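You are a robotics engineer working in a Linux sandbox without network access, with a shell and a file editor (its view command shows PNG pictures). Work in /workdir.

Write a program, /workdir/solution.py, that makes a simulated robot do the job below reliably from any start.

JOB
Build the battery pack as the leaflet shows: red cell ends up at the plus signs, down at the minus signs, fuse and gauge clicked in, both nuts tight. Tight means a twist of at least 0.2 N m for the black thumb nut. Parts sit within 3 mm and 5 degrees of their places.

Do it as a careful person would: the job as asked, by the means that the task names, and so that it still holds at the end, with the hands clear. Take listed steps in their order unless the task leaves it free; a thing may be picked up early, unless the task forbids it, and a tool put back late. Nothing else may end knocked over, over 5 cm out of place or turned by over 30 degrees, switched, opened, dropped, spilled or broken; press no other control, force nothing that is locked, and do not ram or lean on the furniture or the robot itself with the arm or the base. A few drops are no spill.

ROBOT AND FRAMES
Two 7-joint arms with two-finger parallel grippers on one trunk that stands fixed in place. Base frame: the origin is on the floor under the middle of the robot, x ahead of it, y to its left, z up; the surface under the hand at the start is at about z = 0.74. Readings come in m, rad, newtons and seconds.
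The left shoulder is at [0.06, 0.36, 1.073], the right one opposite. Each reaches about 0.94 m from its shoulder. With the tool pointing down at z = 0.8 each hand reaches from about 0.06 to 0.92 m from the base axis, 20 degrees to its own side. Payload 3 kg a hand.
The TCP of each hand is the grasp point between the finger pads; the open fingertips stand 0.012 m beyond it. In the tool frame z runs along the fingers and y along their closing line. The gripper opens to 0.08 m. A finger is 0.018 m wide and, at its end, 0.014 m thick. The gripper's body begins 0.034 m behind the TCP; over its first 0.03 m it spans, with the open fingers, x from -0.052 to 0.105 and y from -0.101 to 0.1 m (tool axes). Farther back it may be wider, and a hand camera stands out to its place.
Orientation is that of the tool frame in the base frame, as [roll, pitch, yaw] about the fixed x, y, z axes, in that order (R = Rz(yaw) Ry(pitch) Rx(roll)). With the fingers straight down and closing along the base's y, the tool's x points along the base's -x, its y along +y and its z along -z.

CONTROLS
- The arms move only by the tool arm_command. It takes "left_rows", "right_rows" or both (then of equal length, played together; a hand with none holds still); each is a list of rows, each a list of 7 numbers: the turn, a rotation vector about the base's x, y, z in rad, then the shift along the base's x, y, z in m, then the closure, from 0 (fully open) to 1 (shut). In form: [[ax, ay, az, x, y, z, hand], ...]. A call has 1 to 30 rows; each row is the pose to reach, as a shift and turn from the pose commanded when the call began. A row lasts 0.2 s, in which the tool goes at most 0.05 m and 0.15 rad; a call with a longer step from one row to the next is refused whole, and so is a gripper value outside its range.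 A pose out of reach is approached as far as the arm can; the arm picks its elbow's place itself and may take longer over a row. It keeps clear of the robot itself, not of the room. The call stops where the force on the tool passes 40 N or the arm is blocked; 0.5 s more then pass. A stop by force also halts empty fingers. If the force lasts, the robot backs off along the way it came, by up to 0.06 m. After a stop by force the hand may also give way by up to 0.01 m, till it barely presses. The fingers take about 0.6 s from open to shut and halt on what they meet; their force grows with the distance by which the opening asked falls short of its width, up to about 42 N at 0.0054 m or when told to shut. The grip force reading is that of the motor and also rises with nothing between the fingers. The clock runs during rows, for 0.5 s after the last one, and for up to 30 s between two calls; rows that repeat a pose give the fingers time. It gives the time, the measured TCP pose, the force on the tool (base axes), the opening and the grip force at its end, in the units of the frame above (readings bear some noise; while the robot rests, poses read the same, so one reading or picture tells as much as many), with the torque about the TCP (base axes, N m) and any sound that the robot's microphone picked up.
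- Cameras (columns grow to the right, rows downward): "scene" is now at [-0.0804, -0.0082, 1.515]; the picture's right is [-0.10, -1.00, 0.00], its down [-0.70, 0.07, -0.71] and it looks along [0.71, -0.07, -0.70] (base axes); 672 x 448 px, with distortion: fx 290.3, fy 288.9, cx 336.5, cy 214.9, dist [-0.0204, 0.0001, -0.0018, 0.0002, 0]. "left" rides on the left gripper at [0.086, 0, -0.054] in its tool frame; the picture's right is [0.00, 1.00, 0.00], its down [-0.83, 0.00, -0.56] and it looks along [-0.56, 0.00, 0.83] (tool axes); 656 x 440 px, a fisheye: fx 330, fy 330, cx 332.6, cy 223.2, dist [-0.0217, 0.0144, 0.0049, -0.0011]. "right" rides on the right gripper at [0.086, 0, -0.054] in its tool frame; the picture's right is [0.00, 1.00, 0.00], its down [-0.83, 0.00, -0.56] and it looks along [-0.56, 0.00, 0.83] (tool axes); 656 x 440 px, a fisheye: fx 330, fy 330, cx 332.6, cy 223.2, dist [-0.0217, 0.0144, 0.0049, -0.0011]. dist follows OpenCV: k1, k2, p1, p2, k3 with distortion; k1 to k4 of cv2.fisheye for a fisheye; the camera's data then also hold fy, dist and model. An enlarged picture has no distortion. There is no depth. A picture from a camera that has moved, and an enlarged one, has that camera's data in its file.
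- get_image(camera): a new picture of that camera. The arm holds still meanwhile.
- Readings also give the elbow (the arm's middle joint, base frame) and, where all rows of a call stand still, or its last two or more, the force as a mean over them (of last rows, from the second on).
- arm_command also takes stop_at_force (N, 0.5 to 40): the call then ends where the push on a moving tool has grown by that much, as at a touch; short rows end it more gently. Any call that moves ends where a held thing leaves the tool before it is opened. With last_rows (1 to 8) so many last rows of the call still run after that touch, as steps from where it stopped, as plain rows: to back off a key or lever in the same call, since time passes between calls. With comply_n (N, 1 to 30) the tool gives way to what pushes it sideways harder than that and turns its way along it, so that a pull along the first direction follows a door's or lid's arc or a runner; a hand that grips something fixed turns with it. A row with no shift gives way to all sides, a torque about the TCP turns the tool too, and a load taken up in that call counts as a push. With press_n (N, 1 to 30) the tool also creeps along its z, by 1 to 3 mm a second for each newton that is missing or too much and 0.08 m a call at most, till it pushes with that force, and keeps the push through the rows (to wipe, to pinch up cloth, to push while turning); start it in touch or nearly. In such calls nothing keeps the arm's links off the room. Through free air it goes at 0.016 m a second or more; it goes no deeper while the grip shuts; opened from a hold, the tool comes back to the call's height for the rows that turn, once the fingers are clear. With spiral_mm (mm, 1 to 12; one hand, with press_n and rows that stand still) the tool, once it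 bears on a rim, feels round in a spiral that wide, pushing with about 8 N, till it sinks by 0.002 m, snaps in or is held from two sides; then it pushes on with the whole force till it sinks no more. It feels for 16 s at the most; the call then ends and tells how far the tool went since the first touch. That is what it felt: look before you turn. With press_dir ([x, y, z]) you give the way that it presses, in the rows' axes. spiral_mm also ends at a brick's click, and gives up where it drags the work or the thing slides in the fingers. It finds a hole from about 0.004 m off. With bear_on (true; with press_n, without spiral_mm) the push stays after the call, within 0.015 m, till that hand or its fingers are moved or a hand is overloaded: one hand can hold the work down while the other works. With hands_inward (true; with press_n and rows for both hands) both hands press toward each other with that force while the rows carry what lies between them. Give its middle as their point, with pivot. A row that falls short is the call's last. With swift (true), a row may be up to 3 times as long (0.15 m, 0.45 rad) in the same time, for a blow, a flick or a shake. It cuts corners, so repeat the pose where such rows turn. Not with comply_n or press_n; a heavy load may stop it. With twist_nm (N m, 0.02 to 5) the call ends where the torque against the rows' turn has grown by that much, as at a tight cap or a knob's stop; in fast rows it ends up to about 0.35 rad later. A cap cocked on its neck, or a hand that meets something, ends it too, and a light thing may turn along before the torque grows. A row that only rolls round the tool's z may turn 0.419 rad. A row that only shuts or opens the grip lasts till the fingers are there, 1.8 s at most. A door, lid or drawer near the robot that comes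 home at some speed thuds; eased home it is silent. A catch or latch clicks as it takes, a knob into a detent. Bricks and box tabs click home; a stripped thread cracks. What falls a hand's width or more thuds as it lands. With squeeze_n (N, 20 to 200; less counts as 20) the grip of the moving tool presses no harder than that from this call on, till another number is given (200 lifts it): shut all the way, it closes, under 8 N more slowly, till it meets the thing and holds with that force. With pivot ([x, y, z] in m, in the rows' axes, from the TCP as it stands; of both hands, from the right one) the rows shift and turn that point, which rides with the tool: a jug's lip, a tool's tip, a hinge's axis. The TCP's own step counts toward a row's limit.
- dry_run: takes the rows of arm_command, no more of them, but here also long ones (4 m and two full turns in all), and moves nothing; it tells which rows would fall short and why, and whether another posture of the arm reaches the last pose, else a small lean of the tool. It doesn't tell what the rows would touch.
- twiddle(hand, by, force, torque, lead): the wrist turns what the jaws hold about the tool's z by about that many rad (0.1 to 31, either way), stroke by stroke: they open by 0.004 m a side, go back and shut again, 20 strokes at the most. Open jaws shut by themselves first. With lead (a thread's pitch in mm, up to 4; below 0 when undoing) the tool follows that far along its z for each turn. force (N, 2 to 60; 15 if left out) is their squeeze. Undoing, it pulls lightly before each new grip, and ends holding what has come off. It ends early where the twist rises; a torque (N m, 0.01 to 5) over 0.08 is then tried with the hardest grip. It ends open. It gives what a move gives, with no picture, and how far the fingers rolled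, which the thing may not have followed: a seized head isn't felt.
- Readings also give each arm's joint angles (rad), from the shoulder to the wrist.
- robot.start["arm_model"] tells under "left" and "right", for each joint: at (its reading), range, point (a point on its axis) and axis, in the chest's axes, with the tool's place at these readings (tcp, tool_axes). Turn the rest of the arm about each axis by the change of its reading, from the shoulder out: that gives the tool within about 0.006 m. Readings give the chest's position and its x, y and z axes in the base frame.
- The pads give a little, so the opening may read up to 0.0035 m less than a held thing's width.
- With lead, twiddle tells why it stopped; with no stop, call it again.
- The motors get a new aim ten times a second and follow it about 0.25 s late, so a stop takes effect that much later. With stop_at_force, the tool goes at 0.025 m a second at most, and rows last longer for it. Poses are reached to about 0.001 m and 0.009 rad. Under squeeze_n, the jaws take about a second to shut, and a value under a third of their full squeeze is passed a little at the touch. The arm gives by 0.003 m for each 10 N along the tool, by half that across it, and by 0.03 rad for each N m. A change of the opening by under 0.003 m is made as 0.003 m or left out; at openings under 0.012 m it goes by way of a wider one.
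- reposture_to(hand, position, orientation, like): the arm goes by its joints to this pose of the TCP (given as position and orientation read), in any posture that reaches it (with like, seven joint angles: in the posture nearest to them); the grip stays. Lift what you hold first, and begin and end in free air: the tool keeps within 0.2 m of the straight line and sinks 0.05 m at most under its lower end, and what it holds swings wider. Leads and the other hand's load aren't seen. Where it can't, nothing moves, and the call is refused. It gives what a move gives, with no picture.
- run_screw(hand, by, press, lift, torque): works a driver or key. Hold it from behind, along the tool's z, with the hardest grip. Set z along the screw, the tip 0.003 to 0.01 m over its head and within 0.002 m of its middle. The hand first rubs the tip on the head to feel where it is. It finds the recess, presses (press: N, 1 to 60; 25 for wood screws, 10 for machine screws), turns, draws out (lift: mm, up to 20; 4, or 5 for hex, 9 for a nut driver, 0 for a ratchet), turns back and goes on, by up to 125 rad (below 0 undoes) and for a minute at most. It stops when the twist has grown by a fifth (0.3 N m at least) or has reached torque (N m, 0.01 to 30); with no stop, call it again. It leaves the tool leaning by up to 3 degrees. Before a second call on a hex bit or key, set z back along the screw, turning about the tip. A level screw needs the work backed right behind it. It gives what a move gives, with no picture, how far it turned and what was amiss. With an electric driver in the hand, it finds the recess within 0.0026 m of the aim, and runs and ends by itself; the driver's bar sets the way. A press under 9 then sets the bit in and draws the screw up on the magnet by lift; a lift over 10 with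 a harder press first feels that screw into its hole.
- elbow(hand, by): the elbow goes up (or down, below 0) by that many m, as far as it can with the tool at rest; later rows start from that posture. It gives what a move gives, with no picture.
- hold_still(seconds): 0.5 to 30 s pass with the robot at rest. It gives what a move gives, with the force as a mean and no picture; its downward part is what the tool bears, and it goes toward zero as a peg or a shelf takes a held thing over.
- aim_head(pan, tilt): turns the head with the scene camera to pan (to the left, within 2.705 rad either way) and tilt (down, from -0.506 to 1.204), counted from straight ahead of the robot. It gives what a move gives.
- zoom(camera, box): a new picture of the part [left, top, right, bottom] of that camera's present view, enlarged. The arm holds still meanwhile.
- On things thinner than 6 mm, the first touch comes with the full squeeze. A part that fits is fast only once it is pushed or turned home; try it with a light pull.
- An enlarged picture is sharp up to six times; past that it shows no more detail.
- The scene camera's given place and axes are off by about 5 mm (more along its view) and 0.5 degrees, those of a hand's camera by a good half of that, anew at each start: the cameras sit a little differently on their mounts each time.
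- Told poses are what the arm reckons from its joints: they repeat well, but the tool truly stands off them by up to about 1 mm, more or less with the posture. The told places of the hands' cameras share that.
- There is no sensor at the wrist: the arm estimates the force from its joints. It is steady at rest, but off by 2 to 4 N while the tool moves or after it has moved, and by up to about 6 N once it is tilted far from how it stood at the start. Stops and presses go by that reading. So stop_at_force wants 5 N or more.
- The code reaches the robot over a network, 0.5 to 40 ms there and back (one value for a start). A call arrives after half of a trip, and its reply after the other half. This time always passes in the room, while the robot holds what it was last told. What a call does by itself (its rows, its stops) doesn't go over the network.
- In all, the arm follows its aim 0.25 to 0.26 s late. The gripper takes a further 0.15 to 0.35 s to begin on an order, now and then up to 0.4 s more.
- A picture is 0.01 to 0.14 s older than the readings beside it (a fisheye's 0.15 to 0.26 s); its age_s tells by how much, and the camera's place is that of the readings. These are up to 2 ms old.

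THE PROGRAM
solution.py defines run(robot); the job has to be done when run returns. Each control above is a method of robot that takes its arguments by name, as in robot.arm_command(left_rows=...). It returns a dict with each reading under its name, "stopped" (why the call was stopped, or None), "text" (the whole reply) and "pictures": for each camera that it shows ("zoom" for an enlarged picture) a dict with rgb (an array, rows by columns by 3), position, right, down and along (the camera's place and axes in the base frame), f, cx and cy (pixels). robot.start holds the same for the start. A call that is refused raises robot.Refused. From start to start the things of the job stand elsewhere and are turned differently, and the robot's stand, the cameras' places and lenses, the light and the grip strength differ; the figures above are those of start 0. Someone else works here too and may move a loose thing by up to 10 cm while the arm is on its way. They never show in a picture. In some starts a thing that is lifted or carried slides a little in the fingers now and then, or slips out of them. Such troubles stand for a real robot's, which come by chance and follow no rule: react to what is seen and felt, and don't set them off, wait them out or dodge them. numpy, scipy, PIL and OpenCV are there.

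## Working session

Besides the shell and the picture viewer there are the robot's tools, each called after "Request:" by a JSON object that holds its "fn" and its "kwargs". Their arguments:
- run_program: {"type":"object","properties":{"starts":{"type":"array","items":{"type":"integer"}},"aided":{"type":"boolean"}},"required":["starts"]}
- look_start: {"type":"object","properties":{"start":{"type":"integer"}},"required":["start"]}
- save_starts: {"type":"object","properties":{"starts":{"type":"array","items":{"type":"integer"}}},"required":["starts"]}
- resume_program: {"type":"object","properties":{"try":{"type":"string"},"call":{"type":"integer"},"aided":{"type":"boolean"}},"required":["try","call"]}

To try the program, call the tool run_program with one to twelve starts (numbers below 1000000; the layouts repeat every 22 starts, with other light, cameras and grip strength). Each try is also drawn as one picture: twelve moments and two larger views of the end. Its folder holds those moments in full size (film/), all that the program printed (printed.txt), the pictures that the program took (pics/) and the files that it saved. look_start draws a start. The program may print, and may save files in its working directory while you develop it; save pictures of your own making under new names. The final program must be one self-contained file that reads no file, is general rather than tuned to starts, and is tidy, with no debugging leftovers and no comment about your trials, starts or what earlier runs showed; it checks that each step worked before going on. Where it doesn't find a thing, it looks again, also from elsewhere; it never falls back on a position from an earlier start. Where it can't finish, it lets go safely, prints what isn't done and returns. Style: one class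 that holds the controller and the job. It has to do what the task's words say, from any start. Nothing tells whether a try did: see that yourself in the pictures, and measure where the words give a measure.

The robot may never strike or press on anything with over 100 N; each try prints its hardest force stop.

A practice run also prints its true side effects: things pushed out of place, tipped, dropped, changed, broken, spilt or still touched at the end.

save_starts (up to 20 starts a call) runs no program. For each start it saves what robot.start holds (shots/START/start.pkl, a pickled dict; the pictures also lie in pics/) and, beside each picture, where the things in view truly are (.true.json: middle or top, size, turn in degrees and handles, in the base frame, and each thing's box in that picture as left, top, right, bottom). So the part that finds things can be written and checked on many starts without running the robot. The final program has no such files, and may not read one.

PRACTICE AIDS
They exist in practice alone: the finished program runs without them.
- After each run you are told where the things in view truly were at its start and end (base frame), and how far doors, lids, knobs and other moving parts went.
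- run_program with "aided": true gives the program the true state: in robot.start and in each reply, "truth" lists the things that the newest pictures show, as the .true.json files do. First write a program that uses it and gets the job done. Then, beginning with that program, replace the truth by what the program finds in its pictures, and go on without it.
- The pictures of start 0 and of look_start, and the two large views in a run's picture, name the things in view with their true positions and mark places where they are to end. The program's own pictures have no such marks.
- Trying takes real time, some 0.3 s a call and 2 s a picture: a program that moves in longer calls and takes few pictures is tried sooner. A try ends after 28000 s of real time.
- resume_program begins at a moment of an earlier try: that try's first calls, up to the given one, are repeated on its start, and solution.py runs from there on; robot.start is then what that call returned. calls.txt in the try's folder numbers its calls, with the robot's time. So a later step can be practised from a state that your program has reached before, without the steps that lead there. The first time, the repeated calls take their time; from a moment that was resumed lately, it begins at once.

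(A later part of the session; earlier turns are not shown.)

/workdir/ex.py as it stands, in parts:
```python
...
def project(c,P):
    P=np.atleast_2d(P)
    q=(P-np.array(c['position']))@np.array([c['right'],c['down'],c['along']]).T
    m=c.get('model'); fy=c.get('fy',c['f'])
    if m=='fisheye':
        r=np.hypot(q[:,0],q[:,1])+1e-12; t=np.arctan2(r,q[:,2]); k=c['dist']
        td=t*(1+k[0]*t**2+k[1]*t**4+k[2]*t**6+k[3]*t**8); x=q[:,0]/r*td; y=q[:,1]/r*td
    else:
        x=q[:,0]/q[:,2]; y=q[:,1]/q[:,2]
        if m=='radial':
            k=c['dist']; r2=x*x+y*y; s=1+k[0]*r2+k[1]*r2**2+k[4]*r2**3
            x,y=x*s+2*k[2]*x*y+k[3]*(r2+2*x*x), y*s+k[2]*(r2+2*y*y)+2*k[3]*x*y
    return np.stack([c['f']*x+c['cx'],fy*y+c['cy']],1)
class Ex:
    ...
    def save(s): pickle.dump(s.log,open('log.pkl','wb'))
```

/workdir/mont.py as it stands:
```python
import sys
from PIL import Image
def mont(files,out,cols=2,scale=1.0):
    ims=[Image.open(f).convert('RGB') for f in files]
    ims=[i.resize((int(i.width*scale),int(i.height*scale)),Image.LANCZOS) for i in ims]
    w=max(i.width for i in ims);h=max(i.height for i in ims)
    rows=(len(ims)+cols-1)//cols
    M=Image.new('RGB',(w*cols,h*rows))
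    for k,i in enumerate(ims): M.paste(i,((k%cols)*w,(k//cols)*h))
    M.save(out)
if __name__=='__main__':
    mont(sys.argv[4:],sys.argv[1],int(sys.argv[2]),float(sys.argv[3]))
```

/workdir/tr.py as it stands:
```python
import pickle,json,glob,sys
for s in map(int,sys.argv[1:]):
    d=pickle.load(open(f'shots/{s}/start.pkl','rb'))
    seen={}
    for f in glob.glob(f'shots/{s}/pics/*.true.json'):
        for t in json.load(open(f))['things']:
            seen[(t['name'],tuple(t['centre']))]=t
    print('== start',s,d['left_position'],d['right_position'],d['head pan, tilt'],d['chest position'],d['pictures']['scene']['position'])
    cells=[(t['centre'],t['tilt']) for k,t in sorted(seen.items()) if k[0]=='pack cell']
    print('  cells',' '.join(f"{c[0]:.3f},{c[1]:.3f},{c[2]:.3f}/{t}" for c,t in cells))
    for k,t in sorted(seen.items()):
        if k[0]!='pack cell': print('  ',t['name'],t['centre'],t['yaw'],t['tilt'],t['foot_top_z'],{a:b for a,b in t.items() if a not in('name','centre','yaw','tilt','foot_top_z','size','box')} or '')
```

Request:
{"fn": "run_program", "kwargs": {"starts": [0,5,6,7,8,9,10], "aided": true}}

```text
start 0: the program ran to its end; ended at 33 s after 32 calls; force stops 0; side effects: none; picture: runs/005_start0/film.png
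truly, at the start (base frame, m): pack cell middle [0.616, 0.32, 0.78], turned -173.0 degrees; pack cell middle [0.65, 0.281, 0.78], turned -90.0 degrees; pack cell middle [0.65, 0.227, 0.78], turned -90.0 degrees; pack cell middle [0.627, 0.103, 0.78], turned -4.0 degrees; pack cell middle [0.712, 0.335, 0.78], turned -90.0 degrees; pack cell middle [0.754, 0.292, 0.78], turned -77.0 degrees; pack cell middle [0.737, 0.218, 0.78], turned 151.0 degrees; pack cell middle [0.712, 0.173, 0.78], turned -90.0 degrees; cell frame middle [0.836, 0.216, 0.758], turned 178.0 degrees; link plate middle [0.704, -0.047, 0.753], turned 2.0 degrees; link plate middle [0.882, 0.102, 0.753], turned -54.0 degrees; protection board middle [0.607, -0.315, 0.759], turned 58.0 degrees; pack hood middle [0.853, -0.362, 0.764], turned -92.0 degrees; pack fuse middle [0.705, -0.201, 0.751], turned -122.0 degrees; gauge module middle [0.705, -0.426, 0.746], turned 9.0 degrees; black thumb nut middle [0.766, -0.279, 0.756], turned 34.0 degrees
truly, at the end (base frame, m): pack cell middle [0.616, 0.32, 0.78], turned -173.0 degrees; pack cell middle [0.65, 0.281, 0.78], turned -90.0 degrees; pack cell middle [0.65, 0.227, 0.78], turned -90.0 degrees; pack cell middle [0.627, 0.103, 0.78], turned -4.0 degrees; pack cell middle [0.712, 0.335, 0.78], turned -90.0 degrees; pack cell middle [0.754, 0.292, 0.78], turned -77.0 degrees; pack cell middle [0.737, 0.218, 0.78], turned 151.0 degrees; pack cell middle [0.712, 0.173, 0.78], turned -90.0 degrees; cell frame middle [0.836, 0.216, 0.758], turned 178.0 degrees; link plate middle [0.704, -0.047, 0.753], turned 2.0 degrees; link plate middle [0.882, 0.102, 0.753], turned -54.0 degrees; protection board middle [0.607, -0.315, 0.759], turned 58.0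 degrees; pack hood middle [0.853, -0.362, 0.764], turned -92.0 degrees; pack fuse middle [0.705, -0.201, 0.751], turned -122.0 degrees; gauge module middle [0.705, -0.426, 0.746], turned 9.0 degrees; black thumb nut middle [0.766, -0.279, 0.756], turned 34.0 degrees
19.734588146209717

start 5: the program ran to its end; ended at 18 s after 20 calls; force stops 0; side effects: none; picture: runs/005_start5/film.png
truly, at the start (base frame, m): pack cell middle [0.602, 0.25, 0.78], turned 42.0 degrees; pack cell middle [0.65, 0.181, 0.78], turned -90.0 degrees; pack cell middle [0.65, 0.127, 0.78], turned -90.0 degrees; pack cell middle [0.664, 0.015, 0.78], turned 12.0 degrees; pack cell middle [0.712, 0.235, 0.78], turned -90.0 degrees; pack cell middle [0.712, 0.181, 0.78], turned -90.0 degrees; pack cell middle [0.751, 0.162, 0.78], turned 103.0 degrees; pack cell middle [0.712, 0.073, 0.78], turned -90.0 degrees; cell frame middle [0.847, 0.137, 0.758], turned -52.0 degrees; link plate middle [0.642, -0.119, 0.753], turned -19.0 degrees; link plate middle [0.847, -0.161, 0.753], turned -1.0 degrees; protection board middle [0.673, -0.388, 0.763], turned 104.0 degrees; pack hood middle [0.806, -0.416, 0.764], turned -98.0 degrees; pack fuse middle [0.737, -0.225, 0.751], turned 109.0 degrees; gauge module middle [0.707, -0.494, 0.752], turned 42.0 degrees; black thumb nut middle [0.885, -0.378, 0.756], turned 133.0 degrees
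truly, at the end (base frame, m): pack cell middle [0.602, 0.25, 0.78], turned 42.0 degrees; pack cell middle [0.65, 0.181, 0.78], turned -90.0 degrees; pack cell middle [0.65, 0.127, 0.78], turned -90.0 degrees; pack cell middle [0.664, 0.015, 0.78], turned 12.0 degrees; pack cell middle [0.712, 0.235, 0.78], turned -90.0 degrees; pack cell middle [0.712, 0.181, 0.78], turned -90.0 degrees; pack cell middle [0.751, 0.162, 0.78], turned 103.0 degrees; pack cell middle [0.712, 0.073, 0.78], turned -90.0 degrees; cell frame middle [0.847, 0.137, 0.758], turned -52.0 degrees; link plate middle [0.642, -0.119, 0.753], turned -19.0 degrees; link plate middle [0.847, -0.161, 0.753], turned -1.0 degrees; protection board middle [0.673, -0.388, 0.763], turned 104.0 degrees; pack hood middle [0.806, -0.416, 0.764], turned -98.0 degrees; pack fuse middle [0.737, -0.225, 0.751], turned 109.0 degrees; gauge module middle [0.707, -0.494, 0.752], turned 42.0 degrees; black thumb nut middle [0.885, -0.378, 0.756], turned 133.0 degrees
24.267508506774902

start 6: the program ran to its end; ended at 19 s after 20 calls; force stops 0; side effects: none; picture: runs/005_start6/film.png
truly, at the start (base frame, m): pack cell middle [0.642, 0.262, 0.78], turned -113.0 degrees; pack cell middle [0.65, 0.181, 0.78], turned -90.0 degrees; pack cell middle [0.65, 0.127, 0.78], turned -90.0 degrees; pack cell middle [0.612, 0.092, 0.78], turned 149.0 degrees; pack cell middle [0.712, 0.235, 0.78], turned -90.0 degrees; pack cell middle [0.712, 0.181, 0.78], turned -90.0 degrees; pack cell middle [0.753, 0.123, 0.78], turned 77.0 degrees; pack cell middle [0.712, 0.073, 0.78], turned -90.0 degrees; cell frame middle [0.846, 0.069, 0.758], turned 74.0 degrees; link plate middle [0.67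, -0.093, 0.753], turned 119.0 degrees; link plate middle [0.626, 0.002, 0.753], turned -55.0 degrees; protection board middle [0.616, -0.413, 0.76], turned 87.0 degrees; pack hood middle [0.828, -0.335, 0.764], turned -90.0 degrees; pack fuse middle [0.707, -0.227, 0.751], turned 86.0 degrees; gauge module middle [0.871, -0.446, 0.754], turned -117.0 degrees; black thumb nut middle [0.738, -0.396, 0.756], turned -90.0 degrees
truly, at the end (base frame, m): pack cell middle [0.642, 0.262, 0.78], turned -113.0 degrees; pack cell middle [0.65, 0.181, 0.78], turned -90.0 degrees; pack cell middle [0.65, 0.127, 0.78], turned -90.0 degrees; pack cell middle [0.612, 0.092, 0.78], turned 149.0 degrees; pack cell middle [0.712, 0.235, 0.78], turned -90.0 degrees; pack cell middle [0.712, 0.181, 0.78], turned -90.0 degrees; pack cell middle [0.753, 0.123, 0.78], turned 77.0 degrees; pack cell middle [0.712, 0.073, 0.78], turned -90.0 degrees; cell frame middle [0.846, 0.069, 0.758], turned 74.0 degrees; link plate middle [0.67, -0.093, 0.753], turned 119.0 degrees; link plate middle [0.626, 0.002, 0.753], turned -55.0 degrees; protection board middle [0.616, -0.413, 0.76], turned 87.0 degrees; pack hood middle [0.828, -0.335, 0.764], turned -90.0 degrees; pack fuse middle [0.707, -0.227, 0.751], turned 86.0 degrees; gauge module middle [0.871, -0.446, 0.754], turned -117.0 degrees; black thumb nut middle [0.738, -0.396, 0.756], turned -90.0 degrees
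23.306559085845947

start 7: the program ran to its end; ended at 19 s after 20 calls; force stops 0; side effects: none; picture: runs/005_start7/film.png
truly, at the start (base frame, m): pack cell middle [0.51, 0.219, 0.78], turned -70.0 degrees; pack cell middle [0.55, 0.131, 0.78], turned -90.0 degrees; pack cell middle [0.55, 0.077, 0.78], turned -90.0 degrees; pack cell middle [0.52, 0.019, 0.78], turned 129.0 degrees; pack cell middle [0.612, 0.185, 0.78], turned -90.0 degrees; pack cell middle [0.652, 0.103, 0.78], turned -179.0 degrees; pack cell middle [0.64, 0.057, 0.78], turned -162.0 degrees; pack cell middle [0.612, 0.023, 0.78], turned -90.0 degrees; cell frame middle [0.765, 0.117, 0.758], turned -100.0 degrees; link plate middle [0.76, -0.212, 0.753], turned 46.0 degrees; link plate middle [0.595, -0.245, 0.753], turned -175.0 degrees; protection board middle [0.535, -0.374, 0.755], turned -26.0 degrees; pack hood middle [0.807, -0.417, 0.764], turned -175.0 degrees; pack fuse middle [0.709, -0.37, 0.751], turned -56.0 degrees; gauge module middle [0.623, -0.584, 0.746], turned 54.0 degrees; black thumb nut middle [0.644, -0.483, 0.756], turned 82.0 degrees
truly, at the end (base frame, m): pack cell middle [0.51, 0.219, 0.78], turned -70.0 degrees; pack cell middle [0.55, 0.131, 0.78], turned -90.0 degrees; pack cell middle [0.55, 0.077, 0.78], turned -90.0 degrees; pack cell middle [0.52, 0.019, 0.78], turned 129.0 degrees; pack cell middle [0.612, 0.185, 0.78], turned -90.0 degrees; pack cell middle [0.652, 0.103, 0.78], turned -179.0 degrees; pack cell middle [0.64, 0.057, 0.78], turned -162.0 degrees; pack cell middle [0.612, 0.023, 0.78], turned -90.0 degrees; cell frame middle [0.765, 0.117, 0.758], turned -100.0 degrees; link plate middle [0.76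, -0.212, 0.753], turned 46.0 degrees; link plate middle [0.595, -0.245, 0.753], turned -175.0 degrees; protection board middle [0.535, -0.374, 0.755], turned -26.0 degrees; pack hood middle [0.807, -0.417, 0.764], turned -175.0 degrees; pack fuse middle [0.709, -0.37, 0.751], turned -56.0 degrees; gauge module middle [0.623, -0.584, 0.746], turned 54.0 degrees; black thumb nut middle [0.644, -0.483, 0.756], turned 82.0 degrees
22.30042004585266

start 8: the program ran to its end; ended at 21 s after 20 calls; force stops 0; side effects: none; picture: runs/005_start8/film.png
truly, at the start (base frame, m): pack cell middle [0.488, 0.271, 0.78], turned 107.0 degrees; pack cell middle [0.55, 0.231, 0.78], turned -90.0 degrees; pack cell middle [0.55, 0.177, 0.78], turned -90.0 degrees; pack cell middle [0.566, 0.097, 0.78], turned 4.0 degrees; pack cell middle [0.612, 0.285, 0.78], turned -90.0 degrees; pack cell middle [0.612, 0.231, 0.78], turned -90.0 degrees; pack cell middle [0.637, 0.164, 0.78], turned 173.0 degrees; pack cell middle [0.612, 0.123, 0.78], turned -90.0 degrees; cell frame middle [0.708, 0.204, 0.758], turned -90.0 degrees; link plate middle [0.585, 0.033, 0.753], turned -42.0 degrees; link plate middle [0.756, 0.071, 0.753], turned -91.0 degrees; protection board middle [0.532, -0.405, 0.758], turned 68.0 degrees; pack hood middle [0.728, -0.285, 0.764], turned -90.0 degrees; pack fuse middle [0.65, -0.25, 0.751], turned 49.0 degrees; gauge module middle [0.702, -0.393, 0.754], turned 70.0 degrees; black thumb nut middle [0.627, -0.329, 0.756], turned 28.0 degrees
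truly, at the end (base frame, m): pack cell middle [0.488, 0.271, 0.78], turned 107.0 degrees; pack cell middle [0.55, 0.231, 0.78], turned -90.0 degrees; pack cell middle [0.55, 0.177, 0.78], turned -90.0 degrees; pack cell middle [0.566, 0.097, 0.78], turned 4.0 degrees; pack cell middle [0.612, 0.285, 0.78], turned -90.0 degrees; pack cell middle [0.612, 0.231, 0.78], turned -90.0 degrees; pack cell middle [0.637, 0.164, 0.78], turned 173.0 degrees; pack cell middle [0.612, 0.123, 0.78], turned -90.0 degrees; cell frame middle [0.708, 0.204, 0.758], turned -90.0 degrees; link plate middle [0.585, 0.033, 0.753], turned -42.0 degrees; link plate middle [0.756, 0.071, 0.753], turned -91.0 degrees; protection board middle [0.532, -0.405, 0.758], turned 68.0 degrees; pack hood middle [0.728, -0.285, 0.764], turned -90.0 degrees; pack fuse middle [0.65, -0.25, 0.751], turned 49.0 degrees; gauge module middle [0.702, -0.393, 0.754], turned 70.0 degrees; black thumb nut middle [0.627, -0.329, 0.756], turned 28.0 degrees
18.38760495185852

start 9: the program ran to its end; ended at 20 s after 20 calls; force stops 0; side effects: none; picture: runs/005_start9/film.png
truly, at the start (base frame, m): pack cell middle [0.543, 0.335, 0.78], turned 180.0 degrees; pack cell middle [0.6, 0.281, 0.78], turned -90.0 degrees; pack cell middle [0.6, 0.227, 0.78], turned -90.0 degrees; pack cell middle [0.599, 0.136, 0.78], turned -152.0 degrees; pack cell middle [0.662, 0.335, 0.78], turned -90.0 degrees; pack cell middle [0.662, 0.281, 0.78], turned -90.0 degrees; pack cell middle [0.662, 0.227, 0.78], turned -90.0 degrees; pack cell middle [0.662, 0.173, 0.78], turned -90.0 degrees; cell frame middle [0.765, 0.196, 0.758], turned 47.0 degrees; link plate middle [0.825, 0.083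, 0.753], turned 170.0 degrees; link plate middle [0.589, 0.041, 0.753], turned 61.0 degrees; protection board middle [0.801, -0.379, 0.755], turned 166.0 degrees; pack hood middle [0.575, -0.364, 0.764], turned 75.0 degrees; pack fuse middle [0.691, -0.139, 0.751], turned 114.0 degrees; gauge module middle [0.874, -0.245, 0.751], turned 170.0 degrees; black thumb nut middle [0.698, -0.275, 0.756], turned -14.0 degrees
truly, at the end (base frame, m): pack cell middle [0.543, 0.335, 0.78], turned 180.0 degrees; pack cell middle [0.6, 0.281, 0.78], turned -90.0 degrees; pack cell middle [0.6, 0.227, 0.78], turned -90.0 degrees; pack cell middle [0.599, 0.136, 0.78], turned -152.0 degrees; pack cell middle [0.662, 0.335, 0.78], turned -90.0 degrees; pack cell middle [0.662, 0.281, 0.78], turned -90.0 degrees; pack cell middle [0.662, 0.227, 0.78], turned -90.0 degrees; pack cell middle [0.662, 0.173, 0.78], turned -90.0 degrees; cell frame middle [0.765, 0.196, 0.758], turned 47.0 degrees; link plate middle [0.825, 0.083, 0.753], turned 170.0 degrees; link plate middle [0.589, 0.041, 0.753], turned 61.0 degrees; protection board middle [0.801, -0.379, 0.755], turned 166.0 degrees; pack hood middle [0.575, -0.364, 0.764], turned 75.0 degrees; pack fuse middle [0.691, -0.139, 0.751], turned 114.0 degrees; gauge module middle [0.874, -0.245, 0.751], turned 170.0 degrees; black thumb nut middle [0.698, -0.275, 0.756], turned -14.0 degrees
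19.45092272758484

start 10: the program ran to its end; ended at 19 s after 20 calls; force stops 0; side effects: none; picture: runs/005_start10/film.png
truly, at the start (base frame, m): pack cell middle [0.617, 0.419, 0.78], turned 73.0 degrees; pack cell middle [0.65, 0.331, 0.78], turned -90.0 degrees; pack cell middle [0.65, 0.277, 0.78], turned -90.0 degrees; pack cell middle [0.658, 0.15, 0.78], turned -128.0 degrees; pack cell middle [0.712, 0.385, 0.78], turned -90.0 degrees; pack cell middle [0.712, 0.331, 0.78], turned -90.0 degrees; pack cell middle [0.739, 0.287, 0.78], turned -152.0 degrees; pack cell middle [0.712, 0.223, 0.78], turned -90.0 degrees; cell frame middle [0.806, 0.326, 0.758], turned 95.0 degrees; link plate middle [0.689, 0.048, 0.753], turned -142.0 degrees; link plate middle [0.6, 0.027, 0.753], turned 171.0 degrees; protection board middle [0.655, -0.185, 0.763], turned -90.0 degrees; pack hood middle [0.862, -0.261, 0.764], turned 66.0 degrees; pack fuse middle [0.822, -0.123, 0.751], turned 8.0 degrees; gauge module middle [0.743, -0.348, 0.75], turned 119.0 degrees; black thumb nut middle [0.738, -0.246, 0.756], turned -90.0 degrees
truly, at the end (base frame, m): pack cell middle [0.617, 0.419, 0.78], turned 73.0 degrees; pack cell middle [0.65, 0.331, 0.78], turned -90.0 degrees; pack cell middle [0.65, 0.277, 0.78], turned -90.0 degrees; pack cell middle [0.658, 0.15, 0.78], turned -128.0 degrees; pack cell middle [0.712, 0.385, 0.78], turned -90.0 degrees; pack cell middle [0.712, 0.331, 0.78], turned -90.0 degrees; pack cell middle [0.739, 0.287, 0.78], turned -152.0 degrees; pack cell middle [0.712, 0.223, 0.78], turned -90.0 degrees; cell frame middle [0.806, 0.326, 0.758], turned 95.0 degrees; link plate middle [0.689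, 0.048, 0.753], turned -142.0 degrees; link plate middle [0.6, 0.027, 0.753], turned 171.0 degrees; protection board middle [0.655, -0.185, 0.763], turned -90.0 degrees; pack hood middle [0.862, -0.261, 0.764], turned 66.0 degrees; pack fuse middle [0.822, -0.123, 0.751], turned 8.0 degrees; gauge module middle [0.743, -0.348, 0.75], turned 119.0 degrees; black thumb nut middle [0.738, -0.246, 0.756], turned -90.0 degrees
22.096226692199707
```

```bash
cd /workdir; cat > lg.py <<'EOF'
import pickle,glob,numpy as np,cv2
from PIL import Image
def load(d): return pickle.load(open(f'runs/{d}/log.pkl','rb'))
def sheet(ims,out,cols,size):
    ims=[cv2.resize(np.ascontiguousarray(i),(size,int(size*i.shape[0]/i.shape[1])),interpolation=cv2.INTER_AREA) for i in ims]
    h=max(i.shape[0] for i in ims); M=np.zeros((h*((len(ims)+cols-1)//cols),size*cols,3),np.uint8)
    for k,i in enumerate(ims): M[k//cols*h:k//cols*h+i.shape[0],k%cols*size:(k%cols+1)*size]=i
    Image.fromarray(M).save(out)
EOF
python3 -c "
from lg import *
ims=[]
for s in range(11):
    d=glob.glob(f'runs/00[45]_start{s}')[0][5:]
    ims+=[z['rgb'][130:530,130:530] for z in load(d) if z['tag']=='gauge module']
sheet(ims,'v/a.png',6,230)
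sheet([z['rgb'] for z in load('005_start0') if z['tag']=='grip'],'v/b.png',3,560)
"
```

```text
(no output)
```

View /workdir/v/a.png

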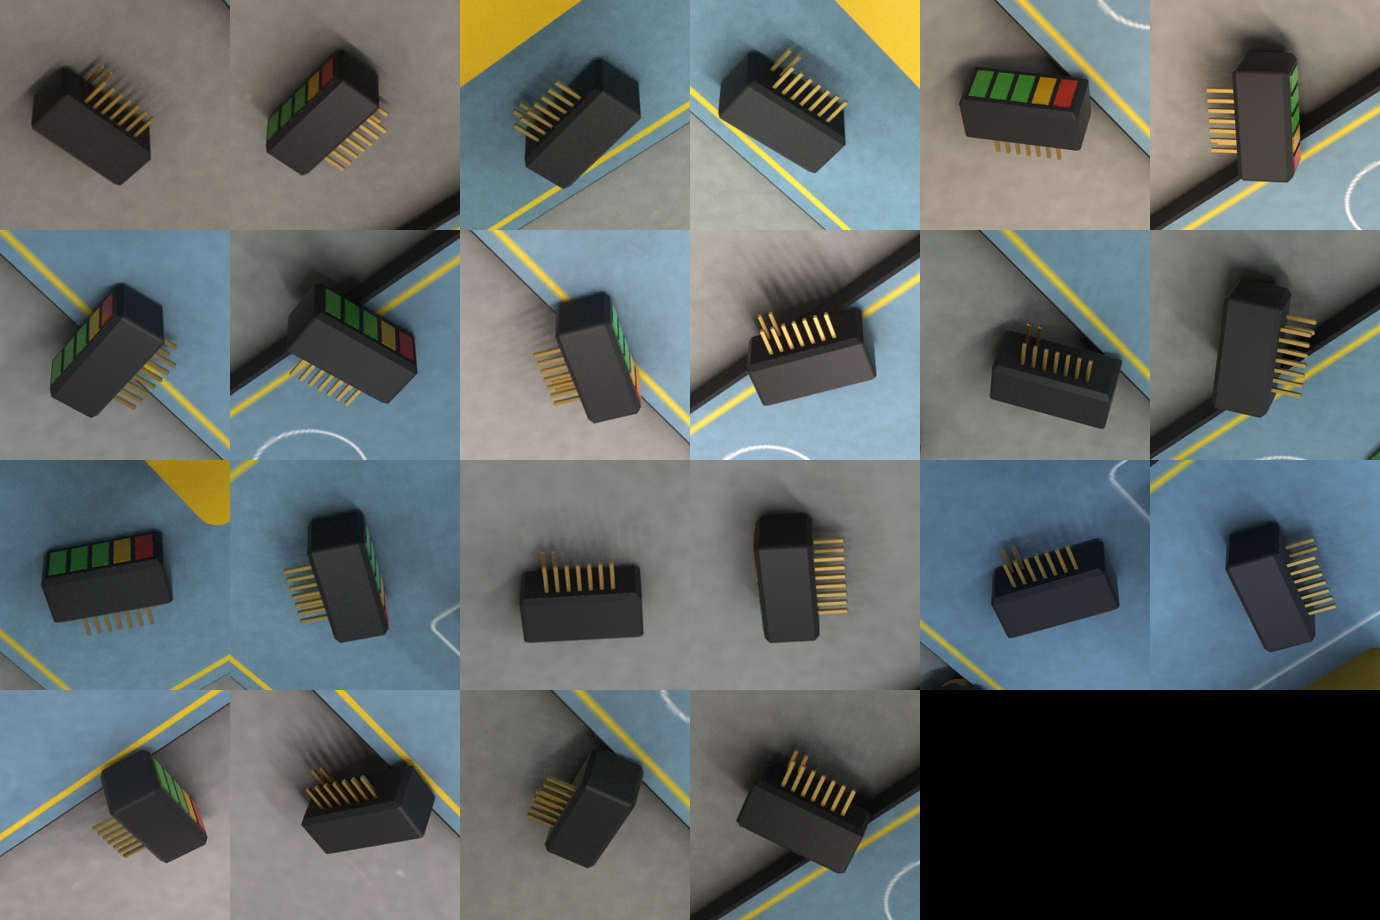

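View /workdir/v/b.png

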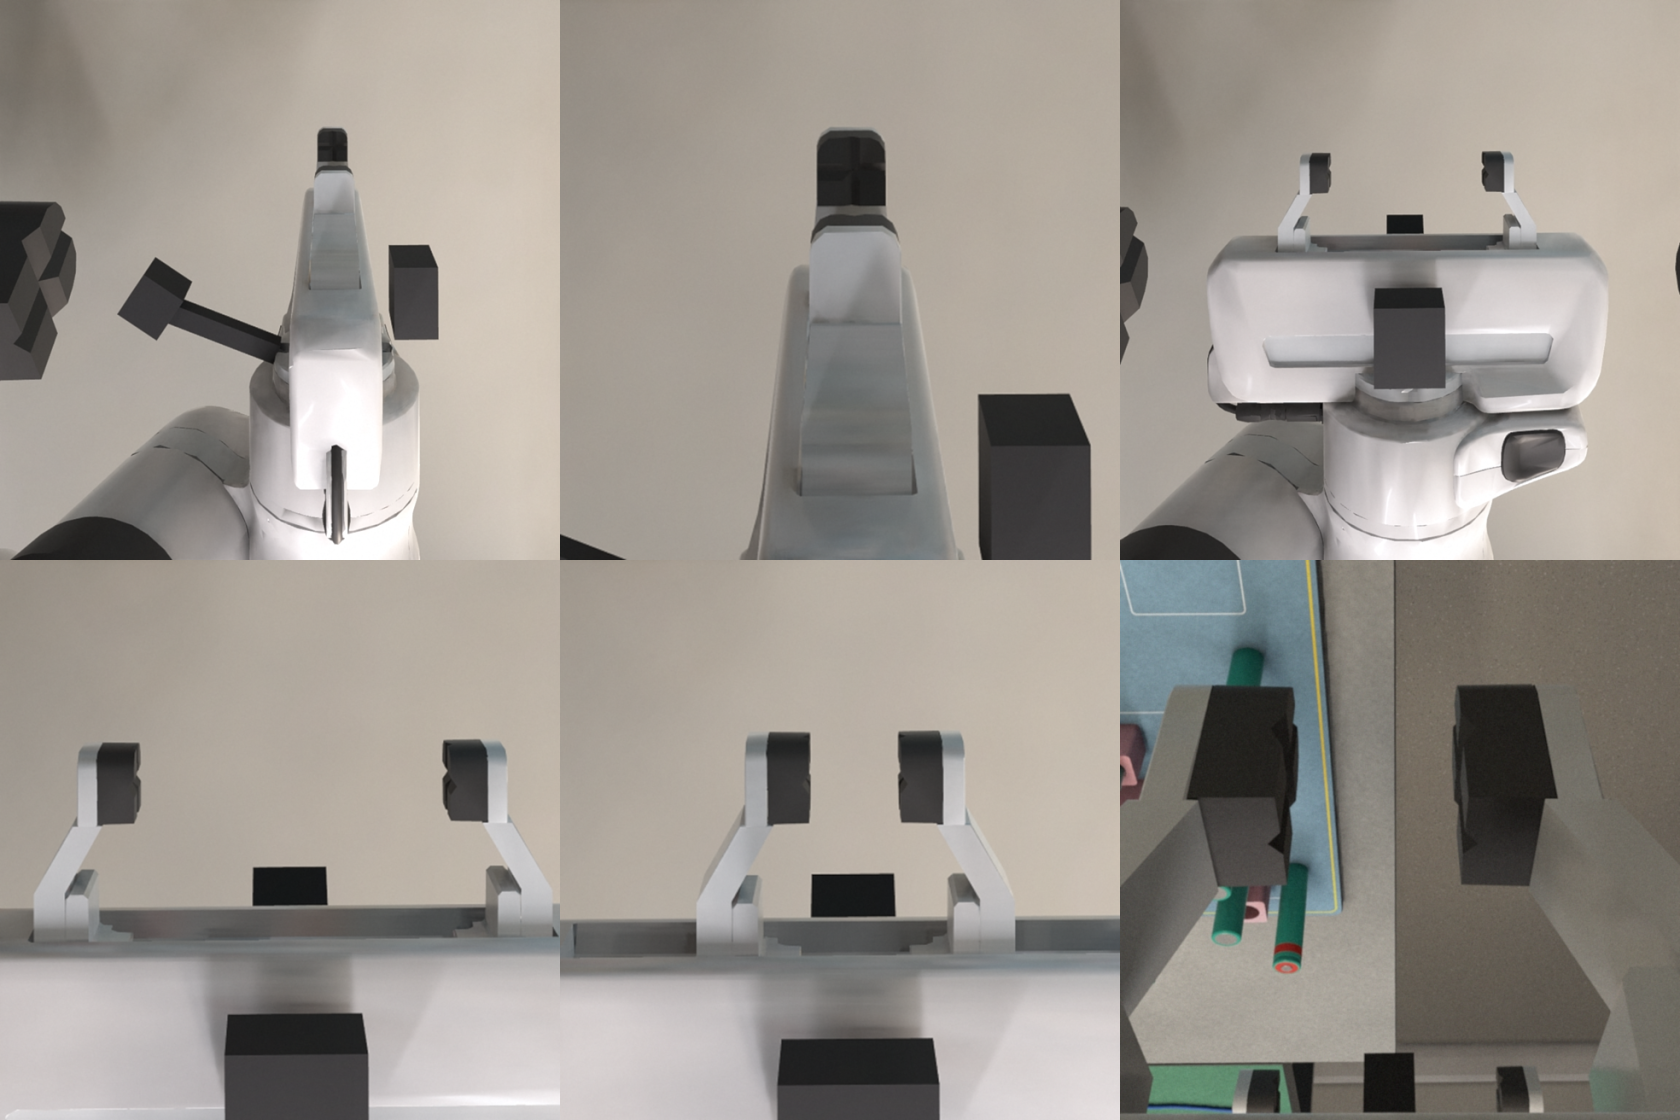

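```bash
cd /workdir
cat > tri.py <<'EOF'
from lg import *
def ray(c,u):
    d=np.array(c['along'])+(u[0]-c['cx'])/c['f']*np.array(c['right'])+(u[1]-c['cy'])/c['f']*np.array(c['down']); return d/np.linalg.norm(d)
def tri(obs):
    A=np.zeros((3,3));b=np.zeros(3)
    for c,u in obs:
        d=ray(c,u);M=np.eye(3)-np.outer(d,d);A+=M;b+=M@c['position']
    return np.linalg.solve(A,b)
def ortho(c,o,ex,ey,hx,hy,s=6):
    from ex import project
    xs=np.arange(-hx,hx,1/s);ys=np.arange(hy,-hy,-1/s);X,Y=np.meshgrid(xs,ys)
    u=project(c,np.array(o)+1e-3*(X.reshape(-1,1)*ex+Y.reshape(-1,1)*ey)).astype(np.float32)
    im=cv2.remap(c['rgb'],u[:,0].reshape(X.shape),u[:,1].reshape(X.shape),cv2.INTER_CUBIC)
    im=(255*(im/255.)**0.7).astype(np.uint8)
    for v in range(-200,200,10):
        cv2.line(im,(int((v+hx)*s),0),(int((v+hx)*s),8),(255,0,255));cv2.putText(im,str(v),(int((v+hx)*s)+2,18),0,.35,(255,0,255))
        cv2.line(im,(0,int((hy-v)*s)),(8,int((hy-v)*s)),(255,0,255));cv2.putText(im,str(v),(10,int((hy-v)*s)+4),0,.35,(255,0,255))
    return im
EOF
python3 -c "
from tri import *
np.set_printoptions(precision=4,suppress=True)
L=[z for z in load('003_start0') if z['tag']]
k=1968/1932
def P(i,t,x,y): return (L[i],(x*k-656*(t%3),y*k-656*(t//3)))
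print('tipR',tri([P(0,0,133,411),P(2,2,1435,443),P(4,3,181,991),P(6,4,973,950),P(10,7,902,1504)]))
print('tipL',tri([P(0,0,513,412),P(2,2,1783,440),P(4,3,442,1143),P(6,4,974,1167),P(10,7,1032,1817)]))
print('shR',tri([P(0,0,168,304),P(2,2,1456,304),P(4,3,204,866),P(6,4,971,826)]))
print('holeFR',tri([P(0,0,236,260),P(2,2,1519,243),P(4,3,284,855),P(6,4,1003,855),P(10,7,970,1493)]))
print('holeFL',tri([P(0,0,409,260),P(2,2,1695,240),P(4,3,406,949),P(6,4,998,981),P(10,7,1028,1644)]))
print('holeBR',tri([P(0,0,239,308),P(2,2,1526,275),P(4,3,244,889),P(6,4,940,855),P(10,7,915,1514)]))
print('leafBL',tri([P(0,0,531,478),P(2,2,1794,343),P(4,3,288,1102)]))
print('yellow',tri([P(0,0,171,217),P(2,2,1446,186),P(4,3,245,761),P(6,4,1022,757)]))
def Q(i,t,x,y,s=590,c=3): return (L[i],((x-s*(t%c))*656/s,(y-s*(t//c))*656/s))
a=tri([Q(12,0,130,187),Q(13,1,883,98),Q(14,2,1301,311)]);b=tri([Q(12,0,446,391),Q(13,1,869,406),Q(14,2,1660,252)]);print('board holes',a,b,np.linalg.norm(a-b))
f=tri([Q(12,0,183,263),Q(13,1,848,206),Q(14,2,1381,338)]);g=tri([Q(12,0,366,371),Q(13,1,852,373),Q(14,2,1575,304)]);h=tri([Q(12,0,290,295),Q(13,1,880,306),Q(14,2,1467,305)])
c1=tri([Q(12,0,152,110),Q(13,1,976,68),Q(14,2,1252,252)])
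ex=(b-a)/np.linalg.norm(b-a);o=(a+b)/2;ey=c1-o;ey-=ex*(ey@ex);ey/=np.linalg.norm(ey);ez=np.cross(ex,ey);B=np.array([ex,ey,ez])
print('board fuse',B@(f-o),'g7',B@(g-o),'sink',B@(h-o),'corner',B@(c1-o),o,B)
ims=[ortho(L[12],o,ex,ey,75,30),ortho(L[12],o+ez*(B@(f-o))[2],ex,ey,75,30)]
X=np.array([0,-1,0]);Y=np.array([1,0,0])
ims.append(ortho(L[10],[0.782,0,0.753],X,Y,90,45,5))
ims.append(ortho(L[24],[0.853,-0.362,0.78],np.array([-.035,-1,0]),np.array([1,-.035,0]),75,32))
ims.append(ortho(L[30],[0.836,0.216,0.757],np.array([-1,.035,0]),np.array([-.035,-1,0]),75,32))
Image.fromarray(np.vstack(ims)).save('v/a.png')
def W(i,t,x,y): return Q(i,t,x,y,459,4)
print('boss',tri([W(30,6,1165,548),W(31,7,1758,630),W(32,8,85,1099)]),tri([W(30,6,1153,820),W(31,7,1498,772),W(32,8,362,1221)]))
print('fhole',tri([W(30,6,1128,604),W(31,7,1673,625),W(32,8,140,1128)]))
print('peg',tri([W(30,6,1160,648),W(31,7,1665,681),W(32,8,182,1142)]))
"
```

```text
tipR [ 0.777  -0.0621  0.8638]
tipL [0.7768 0.0618 0.8637]
shR [ 0.7773 -0.0622  0.8045]
holeFR [ 0.7655 -0.0363  0.7847]
holeFL [0.7649 0.0358 0.7848]
holeBR [ 0.7895 -0.0363  0.7849]
leafBL [0.9446 0.1292 0.7429]
yellow [ 0.7573 -0.0661  0.7616]
board holes [ 0.5739 -0.3689  0.748 ] [ 0.6406 -0.266   0.7582] 0.12313781321972182
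board fuse [-0.0333 -0.0112  0.0069] g7 [ 0.0338 -0.0089  0.0074] sink [ 0.0008 -0.0015  0.0111] corner [-0.0688  0.0251 -0.    ] [ 0.6073 -0.3175  0.7531] [[ 0.5421  0.8362  0.0831]
 [-0.8023  0.5444 -0.2449]
 [-0.2501  0.0661  0.966 ]]
boss [0.7738 0.2208 0.7674] [0.898  0.2165 0.7686]
fhole [0.7994 0.2079 0.7565]
peg [0.812  0.2194 0.7678]
```

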